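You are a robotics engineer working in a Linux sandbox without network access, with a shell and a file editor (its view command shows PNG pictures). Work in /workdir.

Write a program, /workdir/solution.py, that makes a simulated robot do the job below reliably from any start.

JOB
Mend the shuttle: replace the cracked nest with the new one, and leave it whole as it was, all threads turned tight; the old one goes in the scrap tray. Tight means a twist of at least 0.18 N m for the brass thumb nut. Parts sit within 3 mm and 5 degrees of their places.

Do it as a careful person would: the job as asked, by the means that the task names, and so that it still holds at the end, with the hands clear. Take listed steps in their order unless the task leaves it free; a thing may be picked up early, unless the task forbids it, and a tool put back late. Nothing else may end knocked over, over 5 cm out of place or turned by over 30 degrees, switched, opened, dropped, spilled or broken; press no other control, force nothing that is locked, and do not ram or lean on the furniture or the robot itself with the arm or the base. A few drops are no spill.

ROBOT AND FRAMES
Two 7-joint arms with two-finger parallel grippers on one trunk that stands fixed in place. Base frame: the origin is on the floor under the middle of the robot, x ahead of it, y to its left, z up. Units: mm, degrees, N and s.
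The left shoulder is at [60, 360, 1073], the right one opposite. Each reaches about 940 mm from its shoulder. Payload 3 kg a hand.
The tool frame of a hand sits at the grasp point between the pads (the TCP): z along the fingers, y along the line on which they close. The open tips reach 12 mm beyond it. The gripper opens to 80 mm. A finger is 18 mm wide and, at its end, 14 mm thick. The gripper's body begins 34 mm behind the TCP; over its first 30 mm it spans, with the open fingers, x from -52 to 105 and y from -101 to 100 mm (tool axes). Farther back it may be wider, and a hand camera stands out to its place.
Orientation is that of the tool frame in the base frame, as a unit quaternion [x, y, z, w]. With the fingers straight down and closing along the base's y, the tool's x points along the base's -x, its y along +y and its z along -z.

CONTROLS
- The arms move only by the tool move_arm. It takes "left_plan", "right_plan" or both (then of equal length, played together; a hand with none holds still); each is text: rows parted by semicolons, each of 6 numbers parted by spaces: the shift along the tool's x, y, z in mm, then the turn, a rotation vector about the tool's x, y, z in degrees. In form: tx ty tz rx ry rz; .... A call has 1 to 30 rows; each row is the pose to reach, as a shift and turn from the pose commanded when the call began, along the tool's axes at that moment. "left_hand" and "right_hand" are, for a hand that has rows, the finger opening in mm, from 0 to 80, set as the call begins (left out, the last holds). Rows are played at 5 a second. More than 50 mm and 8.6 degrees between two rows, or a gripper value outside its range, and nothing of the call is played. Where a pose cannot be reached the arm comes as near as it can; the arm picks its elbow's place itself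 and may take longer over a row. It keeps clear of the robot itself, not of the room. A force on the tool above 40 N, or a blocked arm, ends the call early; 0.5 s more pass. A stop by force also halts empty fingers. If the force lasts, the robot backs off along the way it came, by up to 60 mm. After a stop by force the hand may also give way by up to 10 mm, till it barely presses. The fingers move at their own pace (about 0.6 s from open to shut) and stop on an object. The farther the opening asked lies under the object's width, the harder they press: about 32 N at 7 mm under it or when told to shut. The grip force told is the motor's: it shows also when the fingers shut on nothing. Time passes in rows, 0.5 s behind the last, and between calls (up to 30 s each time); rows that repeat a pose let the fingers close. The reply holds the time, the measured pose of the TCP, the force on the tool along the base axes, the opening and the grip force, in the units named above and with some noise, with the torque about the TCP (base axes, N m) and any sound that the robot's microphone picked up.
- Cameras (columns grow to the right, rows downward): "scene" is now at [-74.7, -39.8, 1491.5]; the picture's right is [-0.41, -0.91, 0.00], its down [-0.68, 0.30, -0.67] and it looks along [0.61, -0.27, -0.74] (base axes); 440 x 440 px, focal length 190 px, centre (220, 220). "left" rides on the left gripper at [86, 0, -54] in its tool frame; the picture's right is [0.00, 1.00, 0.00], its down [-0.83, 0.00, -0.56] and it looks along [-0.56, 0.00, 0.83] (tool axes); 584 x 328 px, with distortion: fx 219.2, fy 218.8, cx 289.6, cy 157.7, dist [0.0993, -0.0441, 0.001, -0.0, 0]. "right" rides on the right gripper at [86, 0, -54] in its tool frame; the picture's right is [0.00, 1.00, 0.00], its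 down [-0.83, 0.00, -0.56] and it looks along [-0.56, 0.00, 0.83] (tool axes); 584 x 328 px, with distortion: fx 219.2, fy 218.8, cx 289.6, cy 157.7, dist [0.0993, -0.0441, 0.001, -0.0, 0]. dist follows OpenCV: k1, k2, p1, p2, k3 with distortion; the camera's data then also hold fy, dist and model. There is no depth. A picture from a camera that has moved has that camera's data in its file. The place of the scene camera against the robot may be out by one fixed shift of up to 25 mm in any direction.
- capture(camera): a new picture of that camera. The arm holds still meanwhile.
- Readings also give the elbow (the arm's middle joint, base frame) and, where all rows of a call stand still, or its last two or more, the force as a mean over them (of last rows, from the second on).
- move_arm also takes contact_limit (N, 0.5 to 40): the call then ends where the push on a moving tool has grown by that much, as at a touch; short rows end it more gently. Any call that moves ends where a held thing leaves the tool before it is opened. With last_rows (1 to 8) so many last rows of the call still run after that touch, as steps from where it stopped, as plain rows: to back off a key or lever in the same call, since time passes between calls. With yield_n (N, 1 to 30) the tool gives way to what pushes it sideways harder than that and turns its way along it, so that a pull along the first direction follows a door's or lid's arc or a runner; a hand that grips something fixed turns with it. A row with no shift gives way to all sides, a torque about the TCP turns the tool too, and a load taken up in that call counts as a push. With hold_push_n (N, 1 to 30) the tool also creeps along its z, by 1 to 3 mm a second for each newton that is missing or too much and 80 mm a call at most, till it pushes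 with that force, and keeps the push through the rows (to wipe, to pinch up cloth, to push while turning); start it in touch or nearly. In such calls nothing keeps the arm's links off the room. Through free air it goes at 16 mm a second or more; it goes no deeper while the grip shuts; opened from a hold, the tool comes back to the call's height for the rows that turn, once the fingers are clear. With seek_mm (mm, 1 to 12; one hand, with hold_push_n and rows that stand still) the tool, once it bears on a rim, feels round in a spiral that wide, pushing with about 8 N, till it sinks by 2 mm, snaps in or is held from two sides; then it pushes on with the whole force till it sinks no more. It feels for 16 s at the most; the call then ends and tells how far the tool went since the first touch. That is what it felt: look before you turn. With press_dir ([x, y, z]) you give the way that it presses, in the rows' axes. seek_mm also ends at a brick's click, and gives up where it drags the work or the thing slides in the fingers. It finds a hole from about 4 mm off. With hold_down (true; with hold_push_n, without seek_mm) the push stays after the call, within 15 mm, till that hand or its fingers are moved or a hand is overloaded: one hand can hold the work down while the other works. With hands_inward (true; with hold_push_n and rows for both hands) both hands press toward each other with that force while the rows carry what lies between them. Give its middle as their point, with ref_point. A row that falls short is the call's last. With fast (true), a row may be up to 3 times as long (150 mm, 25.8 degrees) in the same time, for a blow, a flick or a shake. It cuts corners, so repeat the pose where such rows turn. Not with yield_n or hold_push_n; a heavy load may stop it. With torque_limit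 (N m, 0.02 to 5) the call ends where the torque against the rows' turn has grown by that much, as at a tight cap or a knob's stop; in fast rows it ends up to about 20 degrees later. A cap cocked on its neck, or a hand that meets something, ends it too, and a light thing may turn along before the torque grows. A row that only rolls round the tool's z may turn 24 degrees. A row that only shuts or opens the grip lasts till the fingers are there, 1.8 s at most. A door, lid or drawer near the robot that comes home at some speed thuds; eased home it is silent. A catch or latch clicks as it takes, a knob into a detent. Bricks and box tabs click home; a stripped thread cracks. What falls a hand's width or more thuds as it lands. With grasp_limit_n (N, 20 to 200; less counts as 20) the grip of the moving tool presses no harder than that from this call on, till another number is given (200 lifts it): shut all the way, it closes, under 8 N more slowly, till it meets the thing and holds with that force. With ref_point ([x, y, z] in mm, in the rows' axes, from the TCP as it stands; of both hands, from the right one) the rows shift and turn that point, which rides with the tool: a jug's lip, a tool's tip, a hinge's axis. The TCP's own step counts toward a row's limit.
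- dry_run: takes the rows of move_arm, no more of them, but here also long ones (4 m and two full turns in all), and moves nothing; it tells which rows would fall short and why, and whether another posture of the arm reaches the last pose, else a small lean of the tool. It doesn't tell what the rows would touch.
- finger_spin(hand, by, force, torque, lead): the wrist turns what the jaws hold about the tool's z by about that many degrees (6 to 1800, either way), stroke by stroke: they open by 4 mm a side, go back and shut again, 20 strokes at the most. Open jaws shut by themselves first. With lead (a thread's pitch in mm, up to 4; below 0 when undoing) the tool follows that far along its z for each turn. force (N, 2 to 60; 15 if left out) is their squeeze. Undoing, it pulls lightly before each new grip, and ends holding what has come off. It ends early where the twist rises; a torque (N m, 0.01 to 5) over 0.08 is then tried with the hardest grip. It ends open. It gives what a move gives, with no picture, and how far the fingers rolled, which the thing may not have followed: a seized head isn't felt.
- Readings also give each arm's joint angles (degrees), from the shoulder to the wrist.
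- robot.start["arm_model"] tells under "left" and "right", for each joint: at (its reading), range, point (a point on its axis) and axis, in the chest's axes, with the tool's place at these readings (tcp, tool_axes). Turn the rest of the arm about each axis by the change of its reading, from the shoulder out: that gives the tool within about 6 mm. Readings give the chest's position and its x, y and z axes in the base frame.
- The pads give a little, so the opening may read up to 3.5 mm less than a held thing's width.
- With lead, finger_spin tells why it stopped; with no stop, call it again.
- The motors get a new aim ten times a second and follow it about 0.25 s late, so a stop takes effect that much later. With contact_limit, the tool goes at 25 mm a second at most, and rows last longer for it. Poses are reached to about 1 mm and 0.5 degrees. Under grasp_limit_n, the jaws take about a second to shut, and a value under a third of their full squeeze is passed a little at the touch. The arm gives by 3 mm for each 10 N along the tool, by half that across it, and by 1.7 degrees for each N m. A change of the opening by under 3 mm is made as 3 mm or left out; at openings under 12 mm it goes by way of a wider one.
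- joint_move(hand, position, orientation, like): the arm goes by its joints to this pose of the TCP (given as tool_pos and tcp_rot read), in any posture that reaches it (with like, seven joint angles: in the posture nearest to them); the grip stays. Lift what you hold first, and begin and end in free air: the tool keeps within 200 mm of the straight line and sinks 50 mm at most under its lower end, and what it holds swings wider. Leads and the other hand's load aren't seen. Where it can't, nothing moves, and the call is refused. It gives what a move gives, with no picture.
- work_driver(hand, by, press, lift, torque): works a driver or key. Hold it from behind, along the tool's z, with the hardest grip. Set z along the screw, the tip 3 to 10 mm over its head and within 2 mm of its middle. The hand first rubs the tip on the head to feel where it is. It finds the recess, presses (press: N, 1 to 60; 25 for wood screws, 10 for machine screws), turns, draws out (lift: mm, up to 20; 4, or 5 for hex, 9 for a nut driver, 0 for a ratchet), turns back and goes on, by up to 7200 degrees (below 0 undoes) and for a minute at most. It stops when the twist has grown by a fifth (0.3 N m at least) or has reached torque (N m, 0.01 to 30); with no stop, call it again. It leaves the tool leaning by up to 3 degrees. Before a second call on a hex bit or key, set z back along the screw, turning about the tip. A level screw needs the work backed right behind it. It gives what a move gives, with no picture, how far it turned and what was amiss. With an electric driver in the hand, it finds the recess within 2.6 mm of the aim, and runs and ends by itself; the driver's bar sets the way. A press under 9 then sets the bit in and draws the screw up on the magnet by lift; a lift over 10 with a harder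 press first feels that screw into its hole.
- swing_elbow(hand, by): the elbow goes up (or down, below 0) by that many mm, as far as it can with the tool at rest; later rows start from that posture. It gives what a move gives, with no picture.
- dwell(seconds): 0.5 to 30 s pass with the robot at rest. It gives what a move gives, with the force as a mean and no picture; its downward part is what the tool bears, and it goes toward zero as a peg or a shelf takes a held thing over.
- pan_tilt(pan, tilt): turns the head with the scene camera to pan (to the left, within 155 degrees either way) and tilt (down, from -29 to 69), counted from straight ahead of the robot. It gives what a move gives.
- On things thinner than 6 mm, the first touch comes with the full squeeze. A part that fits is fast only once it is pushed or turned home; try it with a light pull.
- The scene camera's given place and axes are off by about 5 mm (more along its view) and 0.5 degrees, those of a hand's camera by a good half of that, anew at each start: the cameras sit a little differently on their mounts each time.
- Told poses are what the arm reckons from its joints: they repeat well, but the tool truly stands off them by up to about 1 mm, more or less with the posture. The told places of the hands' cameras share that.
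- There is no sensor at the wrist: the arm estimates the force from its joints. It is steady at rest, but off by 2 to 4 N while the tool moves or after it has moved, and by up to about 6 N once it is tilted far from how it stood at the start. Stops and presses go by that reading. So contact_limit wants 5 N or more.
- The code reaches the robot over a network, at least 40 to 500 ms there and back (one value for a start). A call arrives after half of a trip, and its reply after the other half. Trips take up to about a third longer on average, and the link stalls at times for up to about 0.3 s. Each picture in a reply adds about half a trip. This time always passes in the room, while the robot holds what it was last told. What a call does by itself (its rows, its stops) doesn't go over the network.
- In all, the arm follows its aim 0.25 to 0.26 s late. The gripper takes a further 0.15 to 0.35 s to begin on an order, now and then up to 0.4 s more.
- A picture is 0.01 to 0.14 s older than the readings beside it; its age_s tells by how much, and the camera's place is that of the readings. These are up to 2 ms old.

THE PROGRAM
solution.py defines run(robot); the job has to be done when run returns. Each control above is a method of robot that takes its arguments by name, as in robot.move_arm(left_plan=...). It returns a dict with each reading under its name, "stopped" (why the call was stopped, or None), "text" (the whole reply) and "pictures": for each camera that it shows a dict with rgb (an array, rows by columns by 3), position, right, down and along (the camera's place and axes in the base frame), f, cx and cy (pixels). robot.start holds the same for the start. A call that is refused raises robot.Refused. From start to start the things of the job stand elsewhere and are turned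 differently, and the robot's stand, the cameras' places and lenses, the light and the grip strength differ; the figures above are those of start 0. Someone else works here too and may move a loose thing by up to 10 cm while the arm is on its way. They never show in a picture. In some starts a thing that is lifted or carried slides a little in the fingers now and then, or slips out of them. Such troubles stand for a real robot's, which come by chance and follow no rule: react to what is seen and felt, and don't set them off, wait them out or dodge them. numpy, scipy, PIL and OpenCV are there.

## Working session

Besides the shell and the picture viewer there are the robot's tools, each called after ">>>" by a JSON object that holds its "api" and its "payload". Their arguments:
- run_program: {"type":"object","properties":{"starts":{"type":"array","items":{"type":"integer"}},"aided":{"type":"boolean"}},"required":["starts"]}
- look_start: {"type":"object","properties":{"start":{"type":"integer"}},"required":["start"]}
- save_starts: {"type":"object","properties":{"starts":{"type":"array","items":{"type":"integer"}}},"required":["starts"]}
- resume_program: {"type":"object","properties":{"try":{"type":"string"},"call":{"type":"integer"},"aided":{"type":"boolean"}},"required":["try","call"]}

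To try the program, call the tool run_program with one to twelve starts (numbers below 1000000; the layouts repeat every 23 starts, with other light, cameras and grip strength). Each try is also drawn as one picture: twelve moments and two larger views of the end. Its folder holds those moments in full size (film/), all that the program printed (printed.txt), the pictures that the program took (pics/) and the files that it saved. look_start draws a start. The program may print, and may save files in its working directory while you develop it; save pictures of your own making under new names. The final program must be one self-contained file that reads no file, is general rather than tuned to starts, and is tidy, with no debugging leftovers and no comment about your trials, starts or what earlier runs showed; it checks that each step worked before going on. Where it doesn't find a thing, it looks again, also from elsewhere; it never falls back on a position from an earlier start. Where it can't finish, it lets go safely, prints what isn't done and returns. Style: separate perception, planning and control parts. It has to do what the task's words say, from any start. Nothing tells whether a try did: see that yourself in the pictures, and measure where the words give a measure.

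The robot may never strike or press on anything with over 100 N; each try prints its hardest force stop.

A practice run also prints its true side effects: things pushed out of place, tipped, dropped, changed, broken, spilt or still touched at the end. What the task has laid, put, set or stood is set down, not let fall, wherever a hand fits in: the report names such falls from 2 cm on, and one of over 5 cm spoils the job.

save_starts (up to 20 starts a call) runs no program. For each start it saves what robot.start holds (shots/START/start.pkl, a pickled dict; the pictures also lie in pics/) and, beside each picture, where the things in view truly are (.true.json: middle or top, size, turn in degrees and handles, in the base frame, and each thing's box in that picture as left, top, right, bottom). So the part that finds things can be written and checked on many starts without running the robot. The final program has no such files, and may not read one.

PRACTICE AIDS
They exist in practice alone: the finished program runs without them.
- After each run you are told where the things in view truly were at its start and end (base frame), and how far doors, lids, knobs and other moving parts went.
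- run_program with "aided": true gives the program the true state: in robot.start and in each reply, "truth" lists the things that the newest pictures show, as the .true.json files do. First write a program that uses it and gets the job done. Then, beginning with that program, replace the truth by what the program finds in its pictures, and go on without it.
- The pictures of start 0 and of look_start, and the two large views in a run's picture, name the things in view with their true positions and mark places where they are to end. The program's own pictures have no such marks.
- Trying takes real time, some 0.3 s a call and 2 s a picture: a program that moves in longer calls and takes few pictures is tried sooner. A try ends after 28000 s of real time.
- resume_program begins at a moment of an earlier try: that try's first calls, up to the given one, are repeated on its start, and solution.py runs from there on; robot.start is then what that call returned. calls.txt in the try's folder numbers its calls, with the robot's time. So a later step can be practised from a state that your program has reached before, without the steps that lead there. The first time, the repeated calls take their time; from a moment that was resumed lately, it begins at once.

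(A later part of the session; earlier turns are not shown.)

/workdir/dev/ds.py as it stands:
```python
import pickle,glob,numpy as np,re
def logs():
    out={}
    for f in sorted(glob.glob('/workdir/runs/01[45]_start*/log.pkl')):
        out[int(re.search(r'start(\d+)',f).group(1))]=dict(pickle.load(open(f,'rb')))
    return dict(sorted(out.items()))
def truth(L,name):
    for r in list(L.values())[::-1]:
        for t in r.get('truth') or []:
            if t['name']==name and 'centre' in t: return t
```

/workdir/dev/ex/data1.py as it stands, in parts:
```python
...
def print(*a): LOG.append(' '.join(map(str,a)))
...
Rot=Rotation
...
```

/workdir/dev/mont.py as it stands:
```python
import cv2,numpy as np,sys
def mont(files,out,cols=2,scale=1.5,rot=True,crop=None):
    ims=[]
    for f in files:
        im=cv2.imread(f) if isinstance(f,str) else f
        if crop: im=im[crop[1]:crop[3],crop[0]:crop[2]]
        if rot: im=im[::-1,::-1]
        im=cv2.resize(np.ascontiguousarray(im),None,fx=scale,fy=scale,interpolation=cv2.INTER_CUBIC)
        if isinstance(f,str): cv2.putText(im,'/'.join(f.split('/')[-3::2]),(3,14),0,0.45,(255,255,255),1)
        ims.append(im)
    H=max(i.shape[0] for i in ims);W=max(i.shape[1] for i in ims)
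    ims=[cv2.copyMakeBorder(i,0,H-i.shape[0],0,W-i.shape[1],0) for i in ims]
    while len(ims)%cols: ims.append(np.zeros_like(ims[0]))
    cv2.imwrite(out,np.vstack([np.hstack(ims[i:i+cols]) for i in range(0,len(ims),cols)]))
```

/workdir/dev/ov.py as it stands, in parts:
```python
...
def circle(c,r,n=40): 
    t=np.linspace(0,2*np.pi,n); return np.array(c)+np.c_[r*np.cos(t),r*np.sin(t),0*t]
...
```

```bash
cd /workdir; python3 - <<'EOF'
import sys; sys.path.insert(0,'dev')
from ds import *; import re
from scipy.spatial.transform import Rotation as Rot
np.set_printoptions(precision=2,suppress=True,linewidth=200)
a=np.radians(34.2); C=np.array([[0,1,0],[-np.cos(a),0,-np.sin(a)],[-np.sin(a),0,np.cos(a)]]).T
for s in (0,6,12):
    L=logs()[s]; txt=open(f'runs/015_start{s}/log.txt').read()
    rows=[(np.array(m[0].split(),float),np.array(m[1].split(),float),np.array(m[2].split(),float),np.array(m[3].split(),float)) for m in re.findall(r'right rows \d+ dt \S+ aim \[([^]]*)\] \[([^]]*)\] err \[([^]]*)\] \[([^]]*)\]',txt)]
    for t,r in L.items():
        p=r['pictures']['right']; R=np.c_[p['right'],p['down'],p['along']]@C.T
        tcp=p['position']-R@[86,0,-54]
        e=Rot.from_matrix(np.diag([-1,1,-1])@R).as_euler('ZYX',degrees=True)*[-1,1,1]
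        best=min(rows,key=lambda w:np.linalg.norm(w[0]-tcp)+np.linalg.norm(w[1]-e))
        if np.linalg.norm(best[0]-tcp)+np.linalg.norm(best[1]-e)<5: print(s,t,'cam-aim',tcp-best[0],e-best[1],'meas-aim',best[2],best[3],' cam-meas (tool)',R.T@(tcp-best[0]-best[2]))
EOF
```

```text
0 s1 cam-aim [-0.83 -0.97  1.26] [ 0.07  0.03 -0.02] meas-aim [ 0.1 -1.1  0.8] [0. 0. 0.]  cam-meas (tool) [ 0.93  0.13 -0.46]
0 s2 cam-aim [-1.11 -1.69  0.7 ] [ 0.07  0.   -0.11] meas-aim [-0.2 -1.6  0.5] [ 0.11 -0.   -0.11]  cam-meas (tool) [ 0.91 -0.08 -0.2 ]
0 s3 cam-aim [-0.87 -0.5   1.21] [ 0.07 -0.01 -0.02] meas-aim [-0.2 -0.6  0.5] [ 0.12 -0.02 -0.01]  cam-meas (tool) [ 0.78  0.1  -0.58]
0 sh0 cam-aim [-0.97  0.54 -0.06] [-0.05 -0.03 -0.01] meas-aim [-0.3  0.5 -0.3] [-0.11 -0.11 -0.  ]  cam-meas (tool) [ 0.67  0.04 -0.24]
0 sh-60 cam-aim [-0.29  0.35  0.2 ] [ 0.05 -0.07  0.11] meas-aim [0.3 0.3 0.3] [-0.1  -0.06  0.1 ]  cam-meas (tool) [ 0.34 -0.49  0.1 ]
0 sh60 cam-aim [-0.77 -0.14  0.12] [0.26 0.12 0.03] meas-aim [ 0.2  0.  -0.3] [0.26 0.06 0.1 ]  cam-meas (tool) [ 0.6   0.77 -0.42]
0 nut90 cam-aim [-0.97 -0.52 -0.03] [ 0.06  0.02 -0.08] meas-aim [ 0.  -0.2 -0.4] [-0.  0.  0.]  cam-meas (tool) [ 0.32  0.97 -0.37]
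0 nut0 cam-aim [-1.32 -0.15  0.47] [ 0.07  0.02 -0.25] meas-aim [-0.2 -0.4  0.2] [ 0.    0.   -0.23]  cam-meas (tool) [ 1.12  0.25 -0.27]
0 new cam-aim [-1.   -0.47  0.68] [ 0.19 -0.11  0.05] meas-aim [-0.3  0.2  0.5] [ 0.34 -0.23  0.  ]  cam-meas (tool) [ 0.7  -0.67 -0.18]
0 shut cam-aim [-0.73  0.19 -0.48] [-0.06 -0.08  0.13] meas-aim [ 0.2  0.  -0.5] [-0.11 -0.11  0.11]  cam-meas (tool) [ 0.93  0.19 -0.02]
0 tray cam-aim [-1.47 -0.06  0.44] [ 0.21 -0.03  0.18] meas-aim [-0.5 -0.3  0.4] [ 0.23 -0.11  0.34]  cam-meas (tool) [ 0.97  0.25 -0.04]
6 s1 cam-aim [-1.34 -0.27  0.6 ] [ 0.05 -0.07 -0.07] meas-aim [-0.8 -0.7  0.2] [0. 0. 0.]  cam-meas (tool) [ 0.54  0.44 -0.4 ]
6 s2 cam-aim [-0.93  1.96  0.6 ] [ 0.06 -0.07 -0.07] meas-aim [0.  1.5 0.3] [0. 0. 0.]  cam-meas (tool) [ 0.93  0.46 -0.31]
6 s3 cam-aim [-0.32  0.39  1.85] [ 0.04 -0.05 -0.14] meas-aim [ 0.4 -0.2  1.6] [ 0.01 -0.02 -0.12]  cam-meas (tool) [ 0.76  0.6  -0.12]
6 sh0 cam-aim [-0.55  0.76  1.91] [-0.    0.06 -0.06] meas-aim [-0.1 -0.1  2.2] [-0.11  0.34 -0.11]  cam-meas (tool) [0.45 0.85 0.29]
6 sh-60 cam-aim [-0.43  0.56  0.26] [ 0.31  0.16 -0.16] meas-aim [0.3 0.  0.2] [ 0.25  0.06 -0.1 ]  cam-meas (tool) [ 0.85 -0.35 -0.05]
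6 sh60 cam-aim [-0.95  0.31  0.51] [ 0.04 -0.14  0.03] meas-aim [-0.9 -0.3  0.5] [0.26 0.06 0.1 ]  cam-meas (tool) [-0.5   0.35 -0.01]
6 nut90 cam-aim [-0.42 -0.31  0.94] [ 0.02  0.11 -0.1 ] meas-aim [0.4 0.1 0.9] [ 0.    0.08 -0.08]  cam-meas (tool) [ 0.41  0.82 -0.04]
6 nut0 cam-aim [-0.71  0.23  0.64] [-0.03 -0.09  0.03] meas-aim [-0.1 -0.2  0.2] [-0.11 -0.    0.23]  cam-meas (tool) [ 0.61  0.43 -0.44]
6 new cam-aim [-0.93  0.47  0.4 ] [ 0.01 -0.07  0.04] meas-aim [0.  0.4 0.4] [-0.11 -0.23 -0.  ]  cam-meas (tool) [ 0.93  0.07 -0.01]
6 shut cam-aim [-1.25  0.42  0.53] [-0.05 -0.15 -0.11] meas-aim [-0.6  0.   0.1] [-0.11 -0.11 -0.  ]  cam-meas (tool) [ 0.65  0.42 -0.43]
6 tray cam-aim [-0.69  0.28  0.33] [ 0.08 -0.02  0.03] meas-aim [-0.1  0.3 -0.2] [0.11 0.11 0.23]  cam-meas (tool) [ 0.59 -0.01 -0.53]
12 s1 cam-aim [-0.06 -1.93  0.81] [-0.03  0.06 -0.02] meas-aim [-0.4 -1.3  1. ] [0. 0. 0.]  cam-meas (tool) [-0.34 -0.63  0.19]
12 s2 cam-aim [ 0.44 -0.5  -0.09] [-0.01  0.06 -0.01] meas-aim [ 0.2  0.  -0.2] [0. 0. 0.]  cam-meas (tool) [-0.24 -0.5  -0.11]
12 s3 cam-aim [ 0.14 -0.88 -0.18] [ 0.13 -0.03 -0.15] meas-aim [0.5 1.1 0.2] [ 0.22 -0.13  0.1 ]  cam-meas (tool) [ 0.29 -1.98  0.43]
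12 sh0 cam-aim [-0.09 -0.97  0.1 ] [ 0.06  0.2  -0.16] meas-aim [-0.3 -0.1  0.6] [ 0.12  0.23 -0.23]  cam-meas (tool) [-0.21 -0.87  0.49]
12 sh-60 cam-aim [ 0.17 -0.41 -0.06] [-0.13  0.24  0.07] meas-aim [-0.2  0.  -0.4] [-0.26  0.16 -0.04]  cam-meas (tool) [-0.53  0.12 -0.34]
12 sh60 cam-aim [ 0.44 -0.26  0.36] [-0.06  0.16 -0.07] meas-aim [-0.1  0.1 -0.7] [ 0.16  0.26 -0.02]  cam-meas (tool) [ 0.04 -0.65 -1.06]
12 nut90 cam-aim [ 0.44 -0.61  0.65] [-0.09 -0.1  -0.1 ] meas-aim [0.  0.1 0.1] [-0.16 -0.16 -0.  ]  cam-meas (tool) [ 0.71 -0.44 -0.55]
12 nut0 cam-aim [ 0.6  -0.89  0.73] [ 0.    0.11 -0.22] meas-aim [ 0.4 -0.5  0.8] [-0.23  0.   -0.23]  cam-meas (tool) [-0.2  -0.39  0.07]
12 new cam-aim [ 1.11  0.59 -0.13] [ 0.06  0.09 -0.22] meas-aim [ 0.8  0.9 -0.3] [ 0.11  0.11 -0.23]  cam-meas (tool) [-0.31 -0.31 -0.17]
12 shut cam-aim [ 0.14 -0.23  0.53] [-0.23  0.05 -0.12] meas-aim [0.  0.1 0.2] [-0.23  0.   -0.11]  cam-meas (tool) [-0.15 -0.33 -0.33]
12 tray cam-aim [ 0.4  -0.75 -0.07] [-0.05  0.11 -0.13] meas-aim [-0.4  0.4  0.7] [-0.11  0.11  0.11]  cam-meas (tool) [-0.8  -1.15  0.76]
```

```bash
cd /workdir; cat > tmp/col.py <<'EOF'
import sys; sys.path.insert(0,'dev')
from ds import *; import cv2
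def chroma(rgb):
    l=np.log(cv2.GaussianBlur(rgb.astype(np.float32),(0,0),0.7)+4)
    return np.dstack([l[...,0]-l[...,1],l[...,1]-l[...,2]])
def white(rgb):
    c=chroma(rgb); blue=c[(c[...,0]<-0.12)&(c[...,0]+c[...,1]<-0.25)&(c[...,1]<0.05)&(rgb[...,1]>40)]
    return np.median(blue,0)-[-0.48,-0.30]
def classes(rgb,w):
    c=chroma(rgb)-w; h=np.degrees(np.arctan2(c[...,1],c[...,0]))%360; s=np.hypot(c[...,0],c[...,1])
    out=(rgb*0.0+rgb.mean(2,keepdims=True)*.5).astype(np.uint8)
    out[(h>190)&(h<235)&(s>.27)]=(60,60,255)
    out[(h>130)&(h<180)&(s>.3)]=(0,255,0)
    out[(h>80)&(h<130)&(s>.12)]=(120,140,0)
    out[(h>62)&(h<115)&(s>.45)]=(255,255,0)
    out[(h>10)&(h<62)&(s>.25)]=(255,0,0)
    return out
ims=[]
for s,L in logs().items():
    w=white(L['s1']['pictures']['right']['rgb']); print(s,w.round(2),white(L['start']['pictures']['right']['rgb']).round(2),white(L['nut0']['pictures']['right']['rgb']).round(2))
    if s in (0,4,6,9,11,17):
        for t in ('s1','nut90','new'): ims.append(classes(L[t]['pictures']['right']['rgb'],w)[:,:,::-1])
from mont import mont
mont(ims,'tmp/m1.png',cols=3,scale=1)
import glob
w=white(logs()[0]['s1']['pictures']['right']['rgb'])
mont([classes(cv2.imread(f)[:,:,::-1],w)[:,:,::-1] for f in ['runs/007_start0/pics/%d_right.png'%i for i in (115,126,132,141,155,159,161,166,168)]+['runs/009_start0/pics/%d_right.png'%i for i in (189,194,196)]],'tmp/m2.png',cols=3,scale=1)
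EOF
python3 tmp/col.py
```

```text
0 [0.1  0.19] [0.1  0.19] [0.06 0.18]
1 [0.01 0.05] [0.   0.05] [-0.04  0.04]
3 [0.09 0.13] [0.1  0.14] [0.06 0.13]
4 [0.11 0.21] [0.12 0.21] [0.05 0.2 ]
6 [0.05 0.13] [0.06 0.14] [-0.01  0.12]
9 [0.11 0.16] [0.11 0.16] [0.04 0.15]
10 [0.11 0.15] [0.09 0.15] [0.08 0.15]
11 [-0.03  0.08] [-0.02  0.08] [-0.06  0.07]
12 [0.11 0.15] [0.08 0.14] [0.08 0.14]
15 [-0.04  0.05] [-0.03  0.06] [-0.1   0.04]
17 [0.18 0.19] [0.17 0.19] [0.13 0.18]
19 [-0.03  0.07] [-0.02  0.08] [-0.08  0.05]
```

View /workdir/tmp/m1.png

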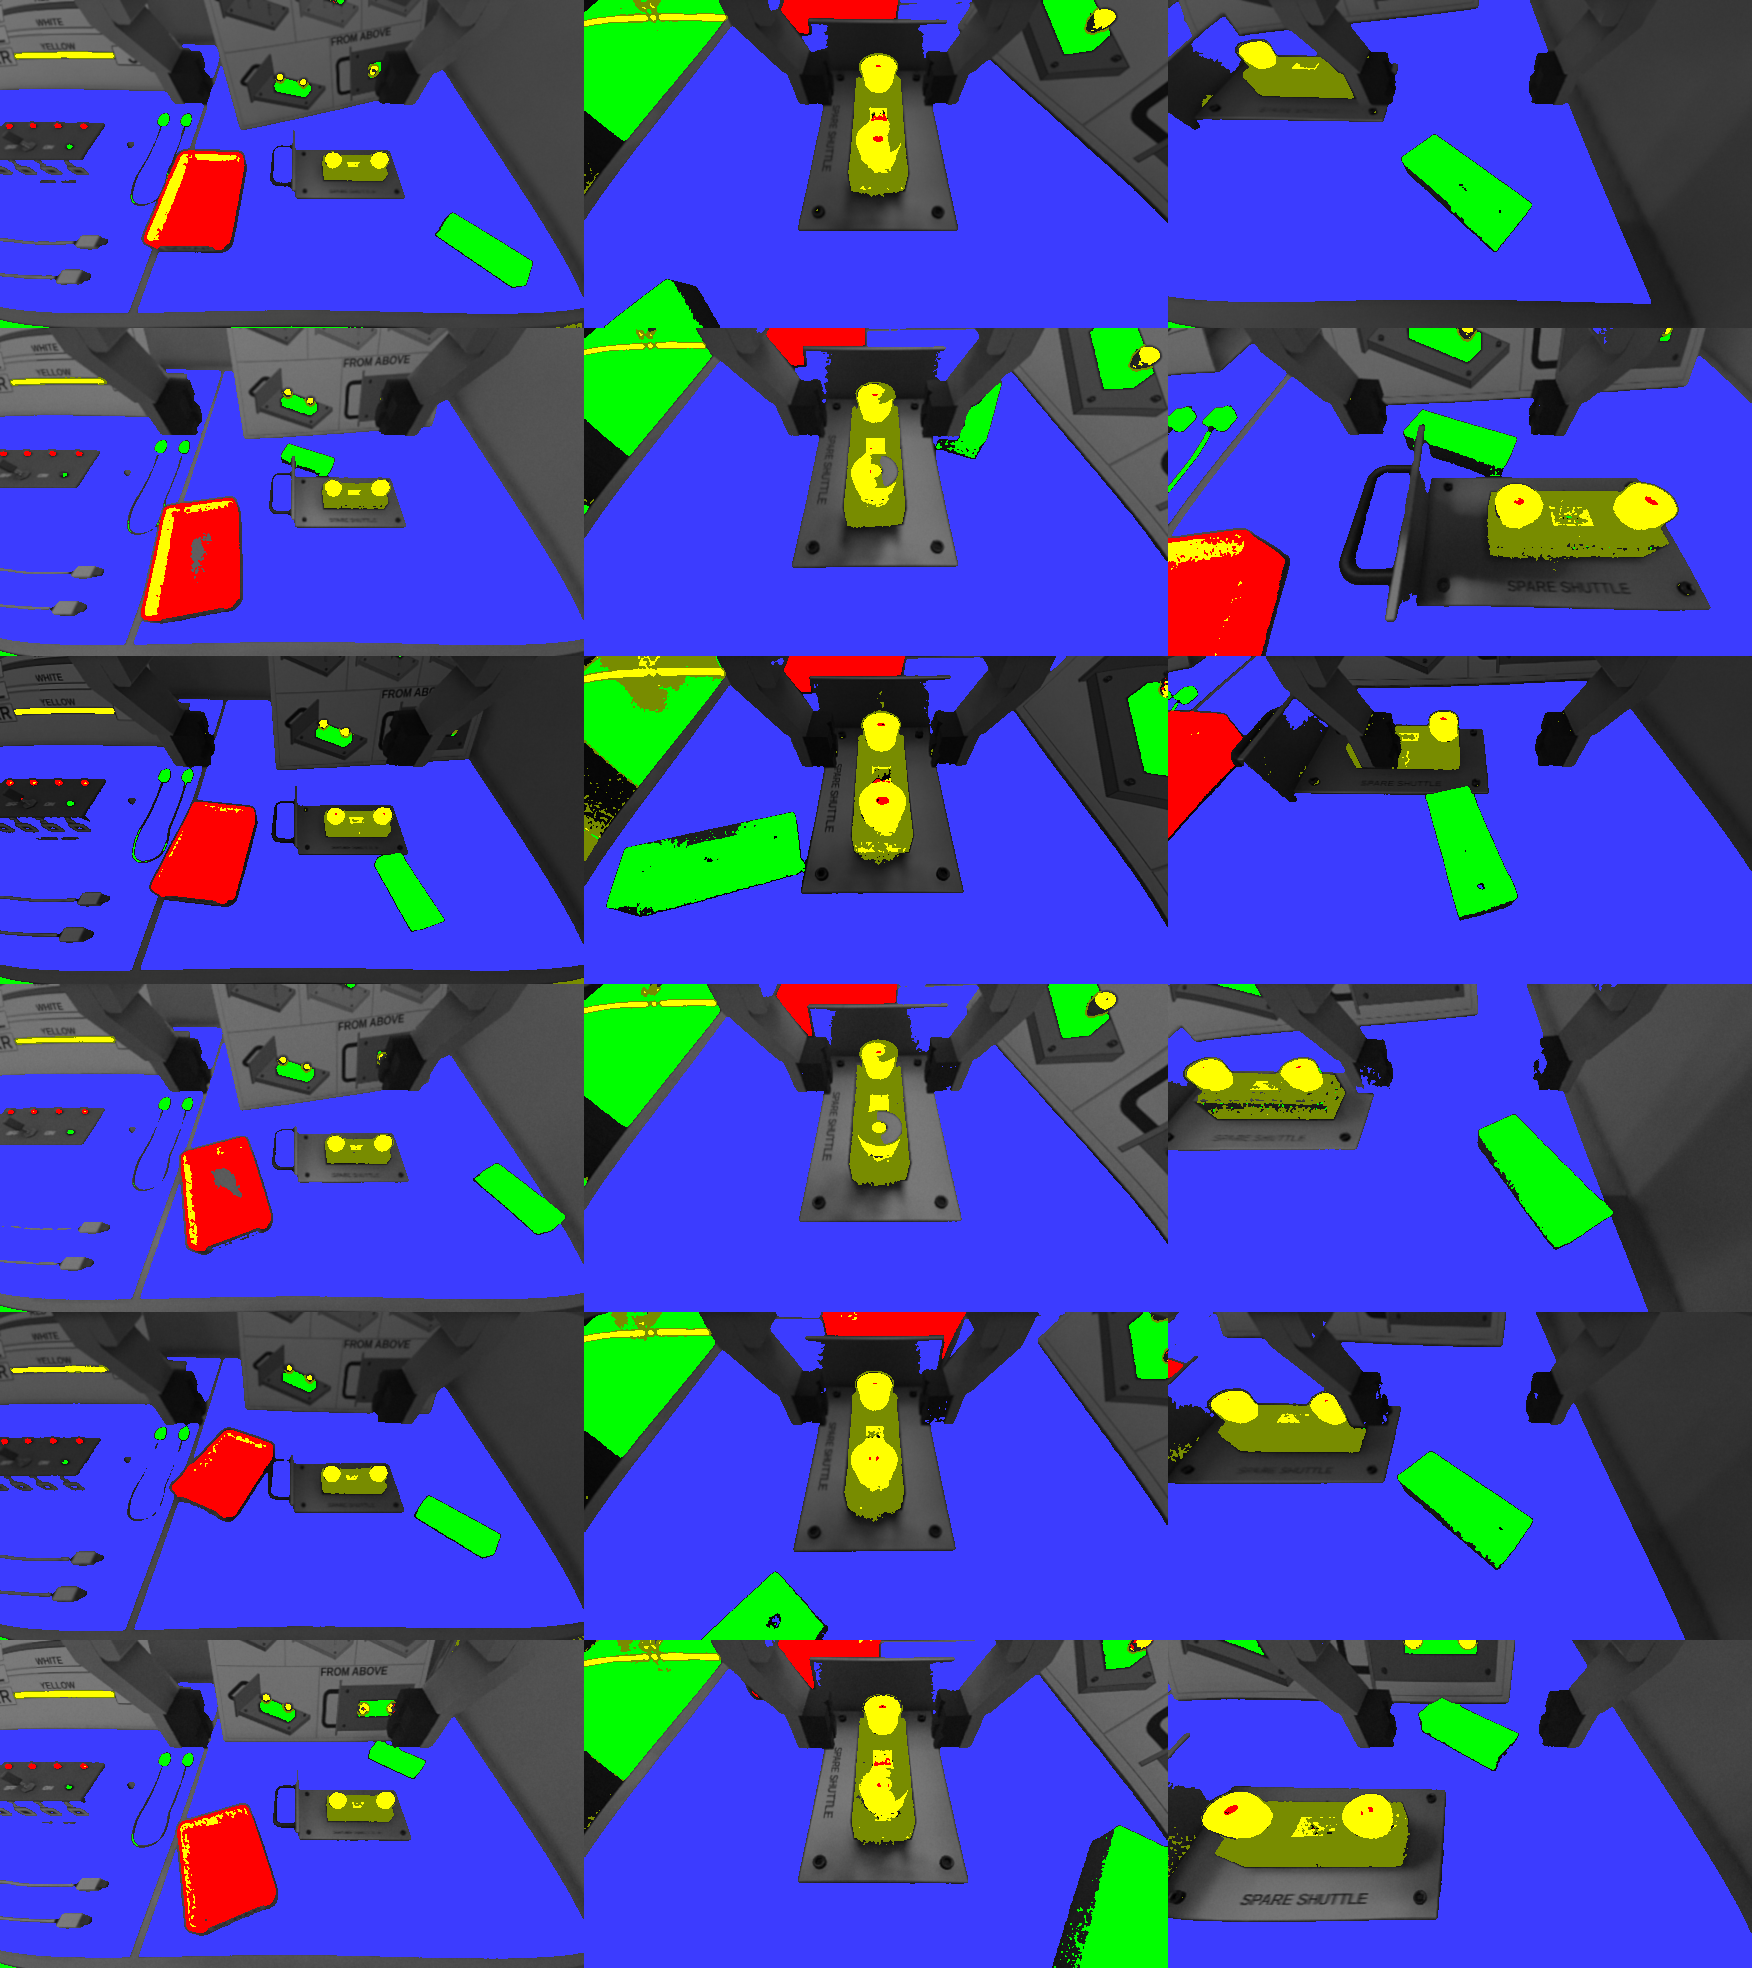

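View /workdir/tmp/m2.png

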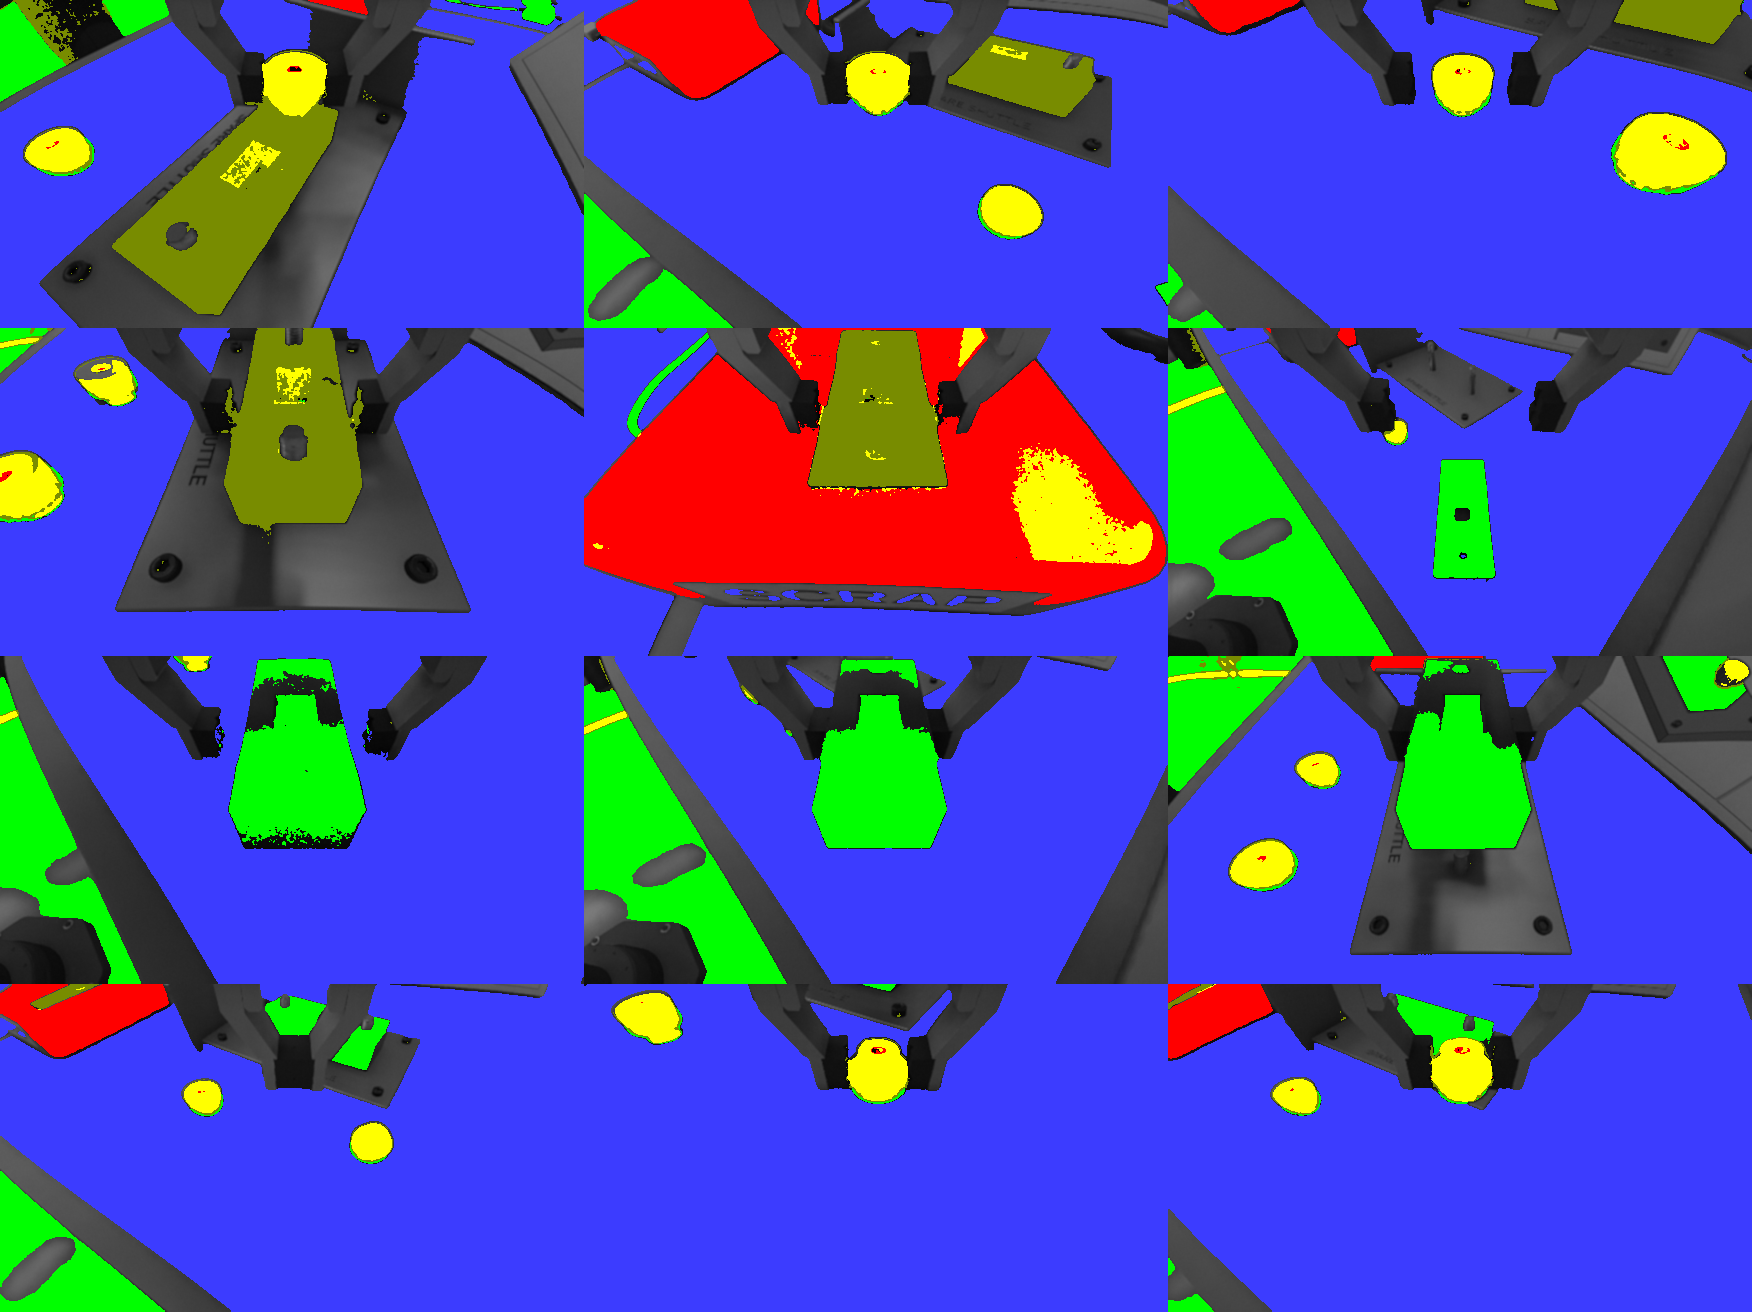

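```bash
mkdir -p /workdir/dev/src; cd /workdir; cat > dev/src/10_geometry.py <<'EOF'
import itertools

import cv2
import numpy as np
from scipy import ndimage
from scipy.spatial import ConvexHull
from scipy.spatial.transform import Rotation


# =============================================================================
# Geometry (mm and degrees; poses of things are 4 x 4 matrices)
# =============================================================================

def turn(axis, degrees):
    """The pose that turns about the x, y or z axis."""
    i, j = {'x': (1, 2), 'y': (2, 0), 'z': (0, 1)}[axis]
    c, s = np.cos(np.radians(degrees)), np.sin(np.radians(degrees))
    pose = np.eye(4)
    pose[[i, i, j, j], [i, j, i, j]] = c, -s, s, c
    return pose


def shift(x=0.0, y=0.0, z=0.0):
    pose = np.eye(4)
    pose[:3, 3] = x, y, z
    return pose


def nudge(change):
    """The pose of a shift (first three numbers) and a rotation vector (last three)."""
    pose = shift(*change[:3])
    pose[:3, :3] = cv2.Rodrigues(np.radians(np.asarray(change[3:6], float)))[0]
    return pose


def inverse(pose):
    back = np.eye(4)
    back[:3, :3] = pose[:3, :3].T
    back[:3, 3] = -pose[:3, :3].T @ pose[:3, 3]
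    return back


def carry(pose, points):
    return np.asarray(points, float) @ pose[:3, :3].T + pose[:3, 3]


def heading(vector):
    return np.degrees(np.arctan2(vector[1], vector[0]))


def tilt_of(pose):
    """The angle between a thing's own z axis and the vertical."""
    return np.degrees(np.arccos(np.clip(pose[2, 2], -1, 1)))


def ring(radius, z, x=0.0, y=0.0, count=24):
    a = np.linspace(0, 2 * np.pi, count + 1)
    return np.c_[x + radius * np.cos(a), y + radius * np.sin(a), np.full(count + 1, float(z))]


def oblong(xs, ys, z):
    return np.array([(xs[i], ys[j], z) for i, j in ((0, 0), (1, 0), (1, 1), (0, 1), (0, 0))], float)


class Solid:
    """A convex body, given by its corners."""

    def __init__(self, corners):
        self.corners = np.asarray(corners, float)
        self.planes = np.unique(ConvexHull(self.corners).equations.round(5), axis=0)

    @classmethod
    def box(cls, xs, ys, zs):
        return cls(list(itertools.product(xs, ys, zs)))

    @classmethod
    def drum(cls, radius, zs, x=0.0, y=0.0):
        return cls(np.vstack([ring(radius, z, x, y, 16)[:-1] for z in zs]))

    def gap(self, points):
        """Distance of the points from the body (a lower bound; below zero inside)."""
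        return (points @ self.planes[:, :3].T + self.planes[:, 3]).max(-1)

    def hides(self, eye, points, skin=0.5):
        """Whether the body, less a thin skin, lies between the eye and each point."""
        near = self.planes[:, :3] @ eye + self.planes[:, 3] + skin
        slope = (points - eye) @ self.planes[:, :3].T
        cross = -near / np.where(np.abs(slope) < 1e-9, 1e-9, slope)
        enter = np.where(slope < -1e-9, cross, 0.0).max(1)
        leave = np.where(slope > -1e-9, cross, 1.0).min(1)
        return enter < np.minimum(leave, 1.0)


class Shape:
    """Convex bodies, and the lines on them that show as edges in a picture."""

    def __init__(self, solids, lines=(), spacing=4.0):
        self.solids = list(solids)
        self.corners = np.vstack([solid.corners for solid in self.solids])
        points, tangents = [np.zeros((0, 3))], [np.zeros((0, 3))]
        for line in lines:
            for a, b in zip(line[:-1], line[1:]):
                a, b = np.asarray(a, float), np.asarray(b, float)
                length = np.linalg.norm(b - a)
                count = max(1, int(length / spacing))
                points.append(a + np.outer((np.arange(count) + 0.5) / count, b - a))
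                tangents.append(np.tile((b - a) / length, (count, 1)))
        self.points, self.tangents = np.vstack(points), np.vstack(tangents)


class Thing:
    """A shape at a pose."""

    def __init__(self, shape, pose):
        self.shape, self.pose = shape, pose

    @property
    def at(self):
        return self.pose[:3, 3]

    def moved(self, pose):
        return Thing(self.shape, pose @ self.pose)

    def gap(self, points):
        local = carry(inverse(self.pose), points)
        return np.min([solid.gap(local) for solid in self.shape.solids], axis=0)

    def hides(self, eye, points):
        back = inverse(self.pose)
        eye, points = carry(back, eye), carry(back, points)
        return np.any([solid.hides(eye, points) for solid in self.shape.solids], axis=0)

    def lowest(self):
        return carry(self.pose, self.shape.corners)[:, 2].min()

    def highest(self):
        return carry(self.pose, self.shape.corners)[:, 2].max()
EOF
cat > tmp/pick.py <<'EOF'
import sys; sys.path.insert(0,'dev')
from ds import *; from cam import *; from ov import *
L=logs()[15]
p=L['shut']['pictures']['right']; q=L['s3']['pictures']['right']; 
def crop(p,x0,y0,x1,y1,S=8,g=.6):
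    im=cv2.undistort(p['rgb'],K(p),np.array(p['dist']))[y0:y1,x0:x1,::-1]
    im=(255*(im/255.)**g).astype(np.uint8)
    im=cv2.resize(im,None,fx=S,fy=S,interpolation=cv2.INTER_CUBIC)
    for x in range((x0+9)//10*10,x1,10):
        cv2.putText(im,str(x),(int((x-x0+.5)*S)-12,12),0,.4,(0,0,255),1)
        for y in range((y0+9)//10*10,y1,10):
            cv2.circle(im,(int((x-x0+.5)*S),int((y-y0+.5)*S)),1,(0,0,255),-1)
            cv2.putText(im,str(y),(0,int((y-y0+.5)*S)+4),0,.4,(0,0,255),1)
    return im
cv2.imwrite('tmp/m1.png',np.hstack([crop(p,280,208,390,328),crop(q,360,208,490,328)]))
EOF
python3 tmp/pick.py
```

```text
(no output)
```

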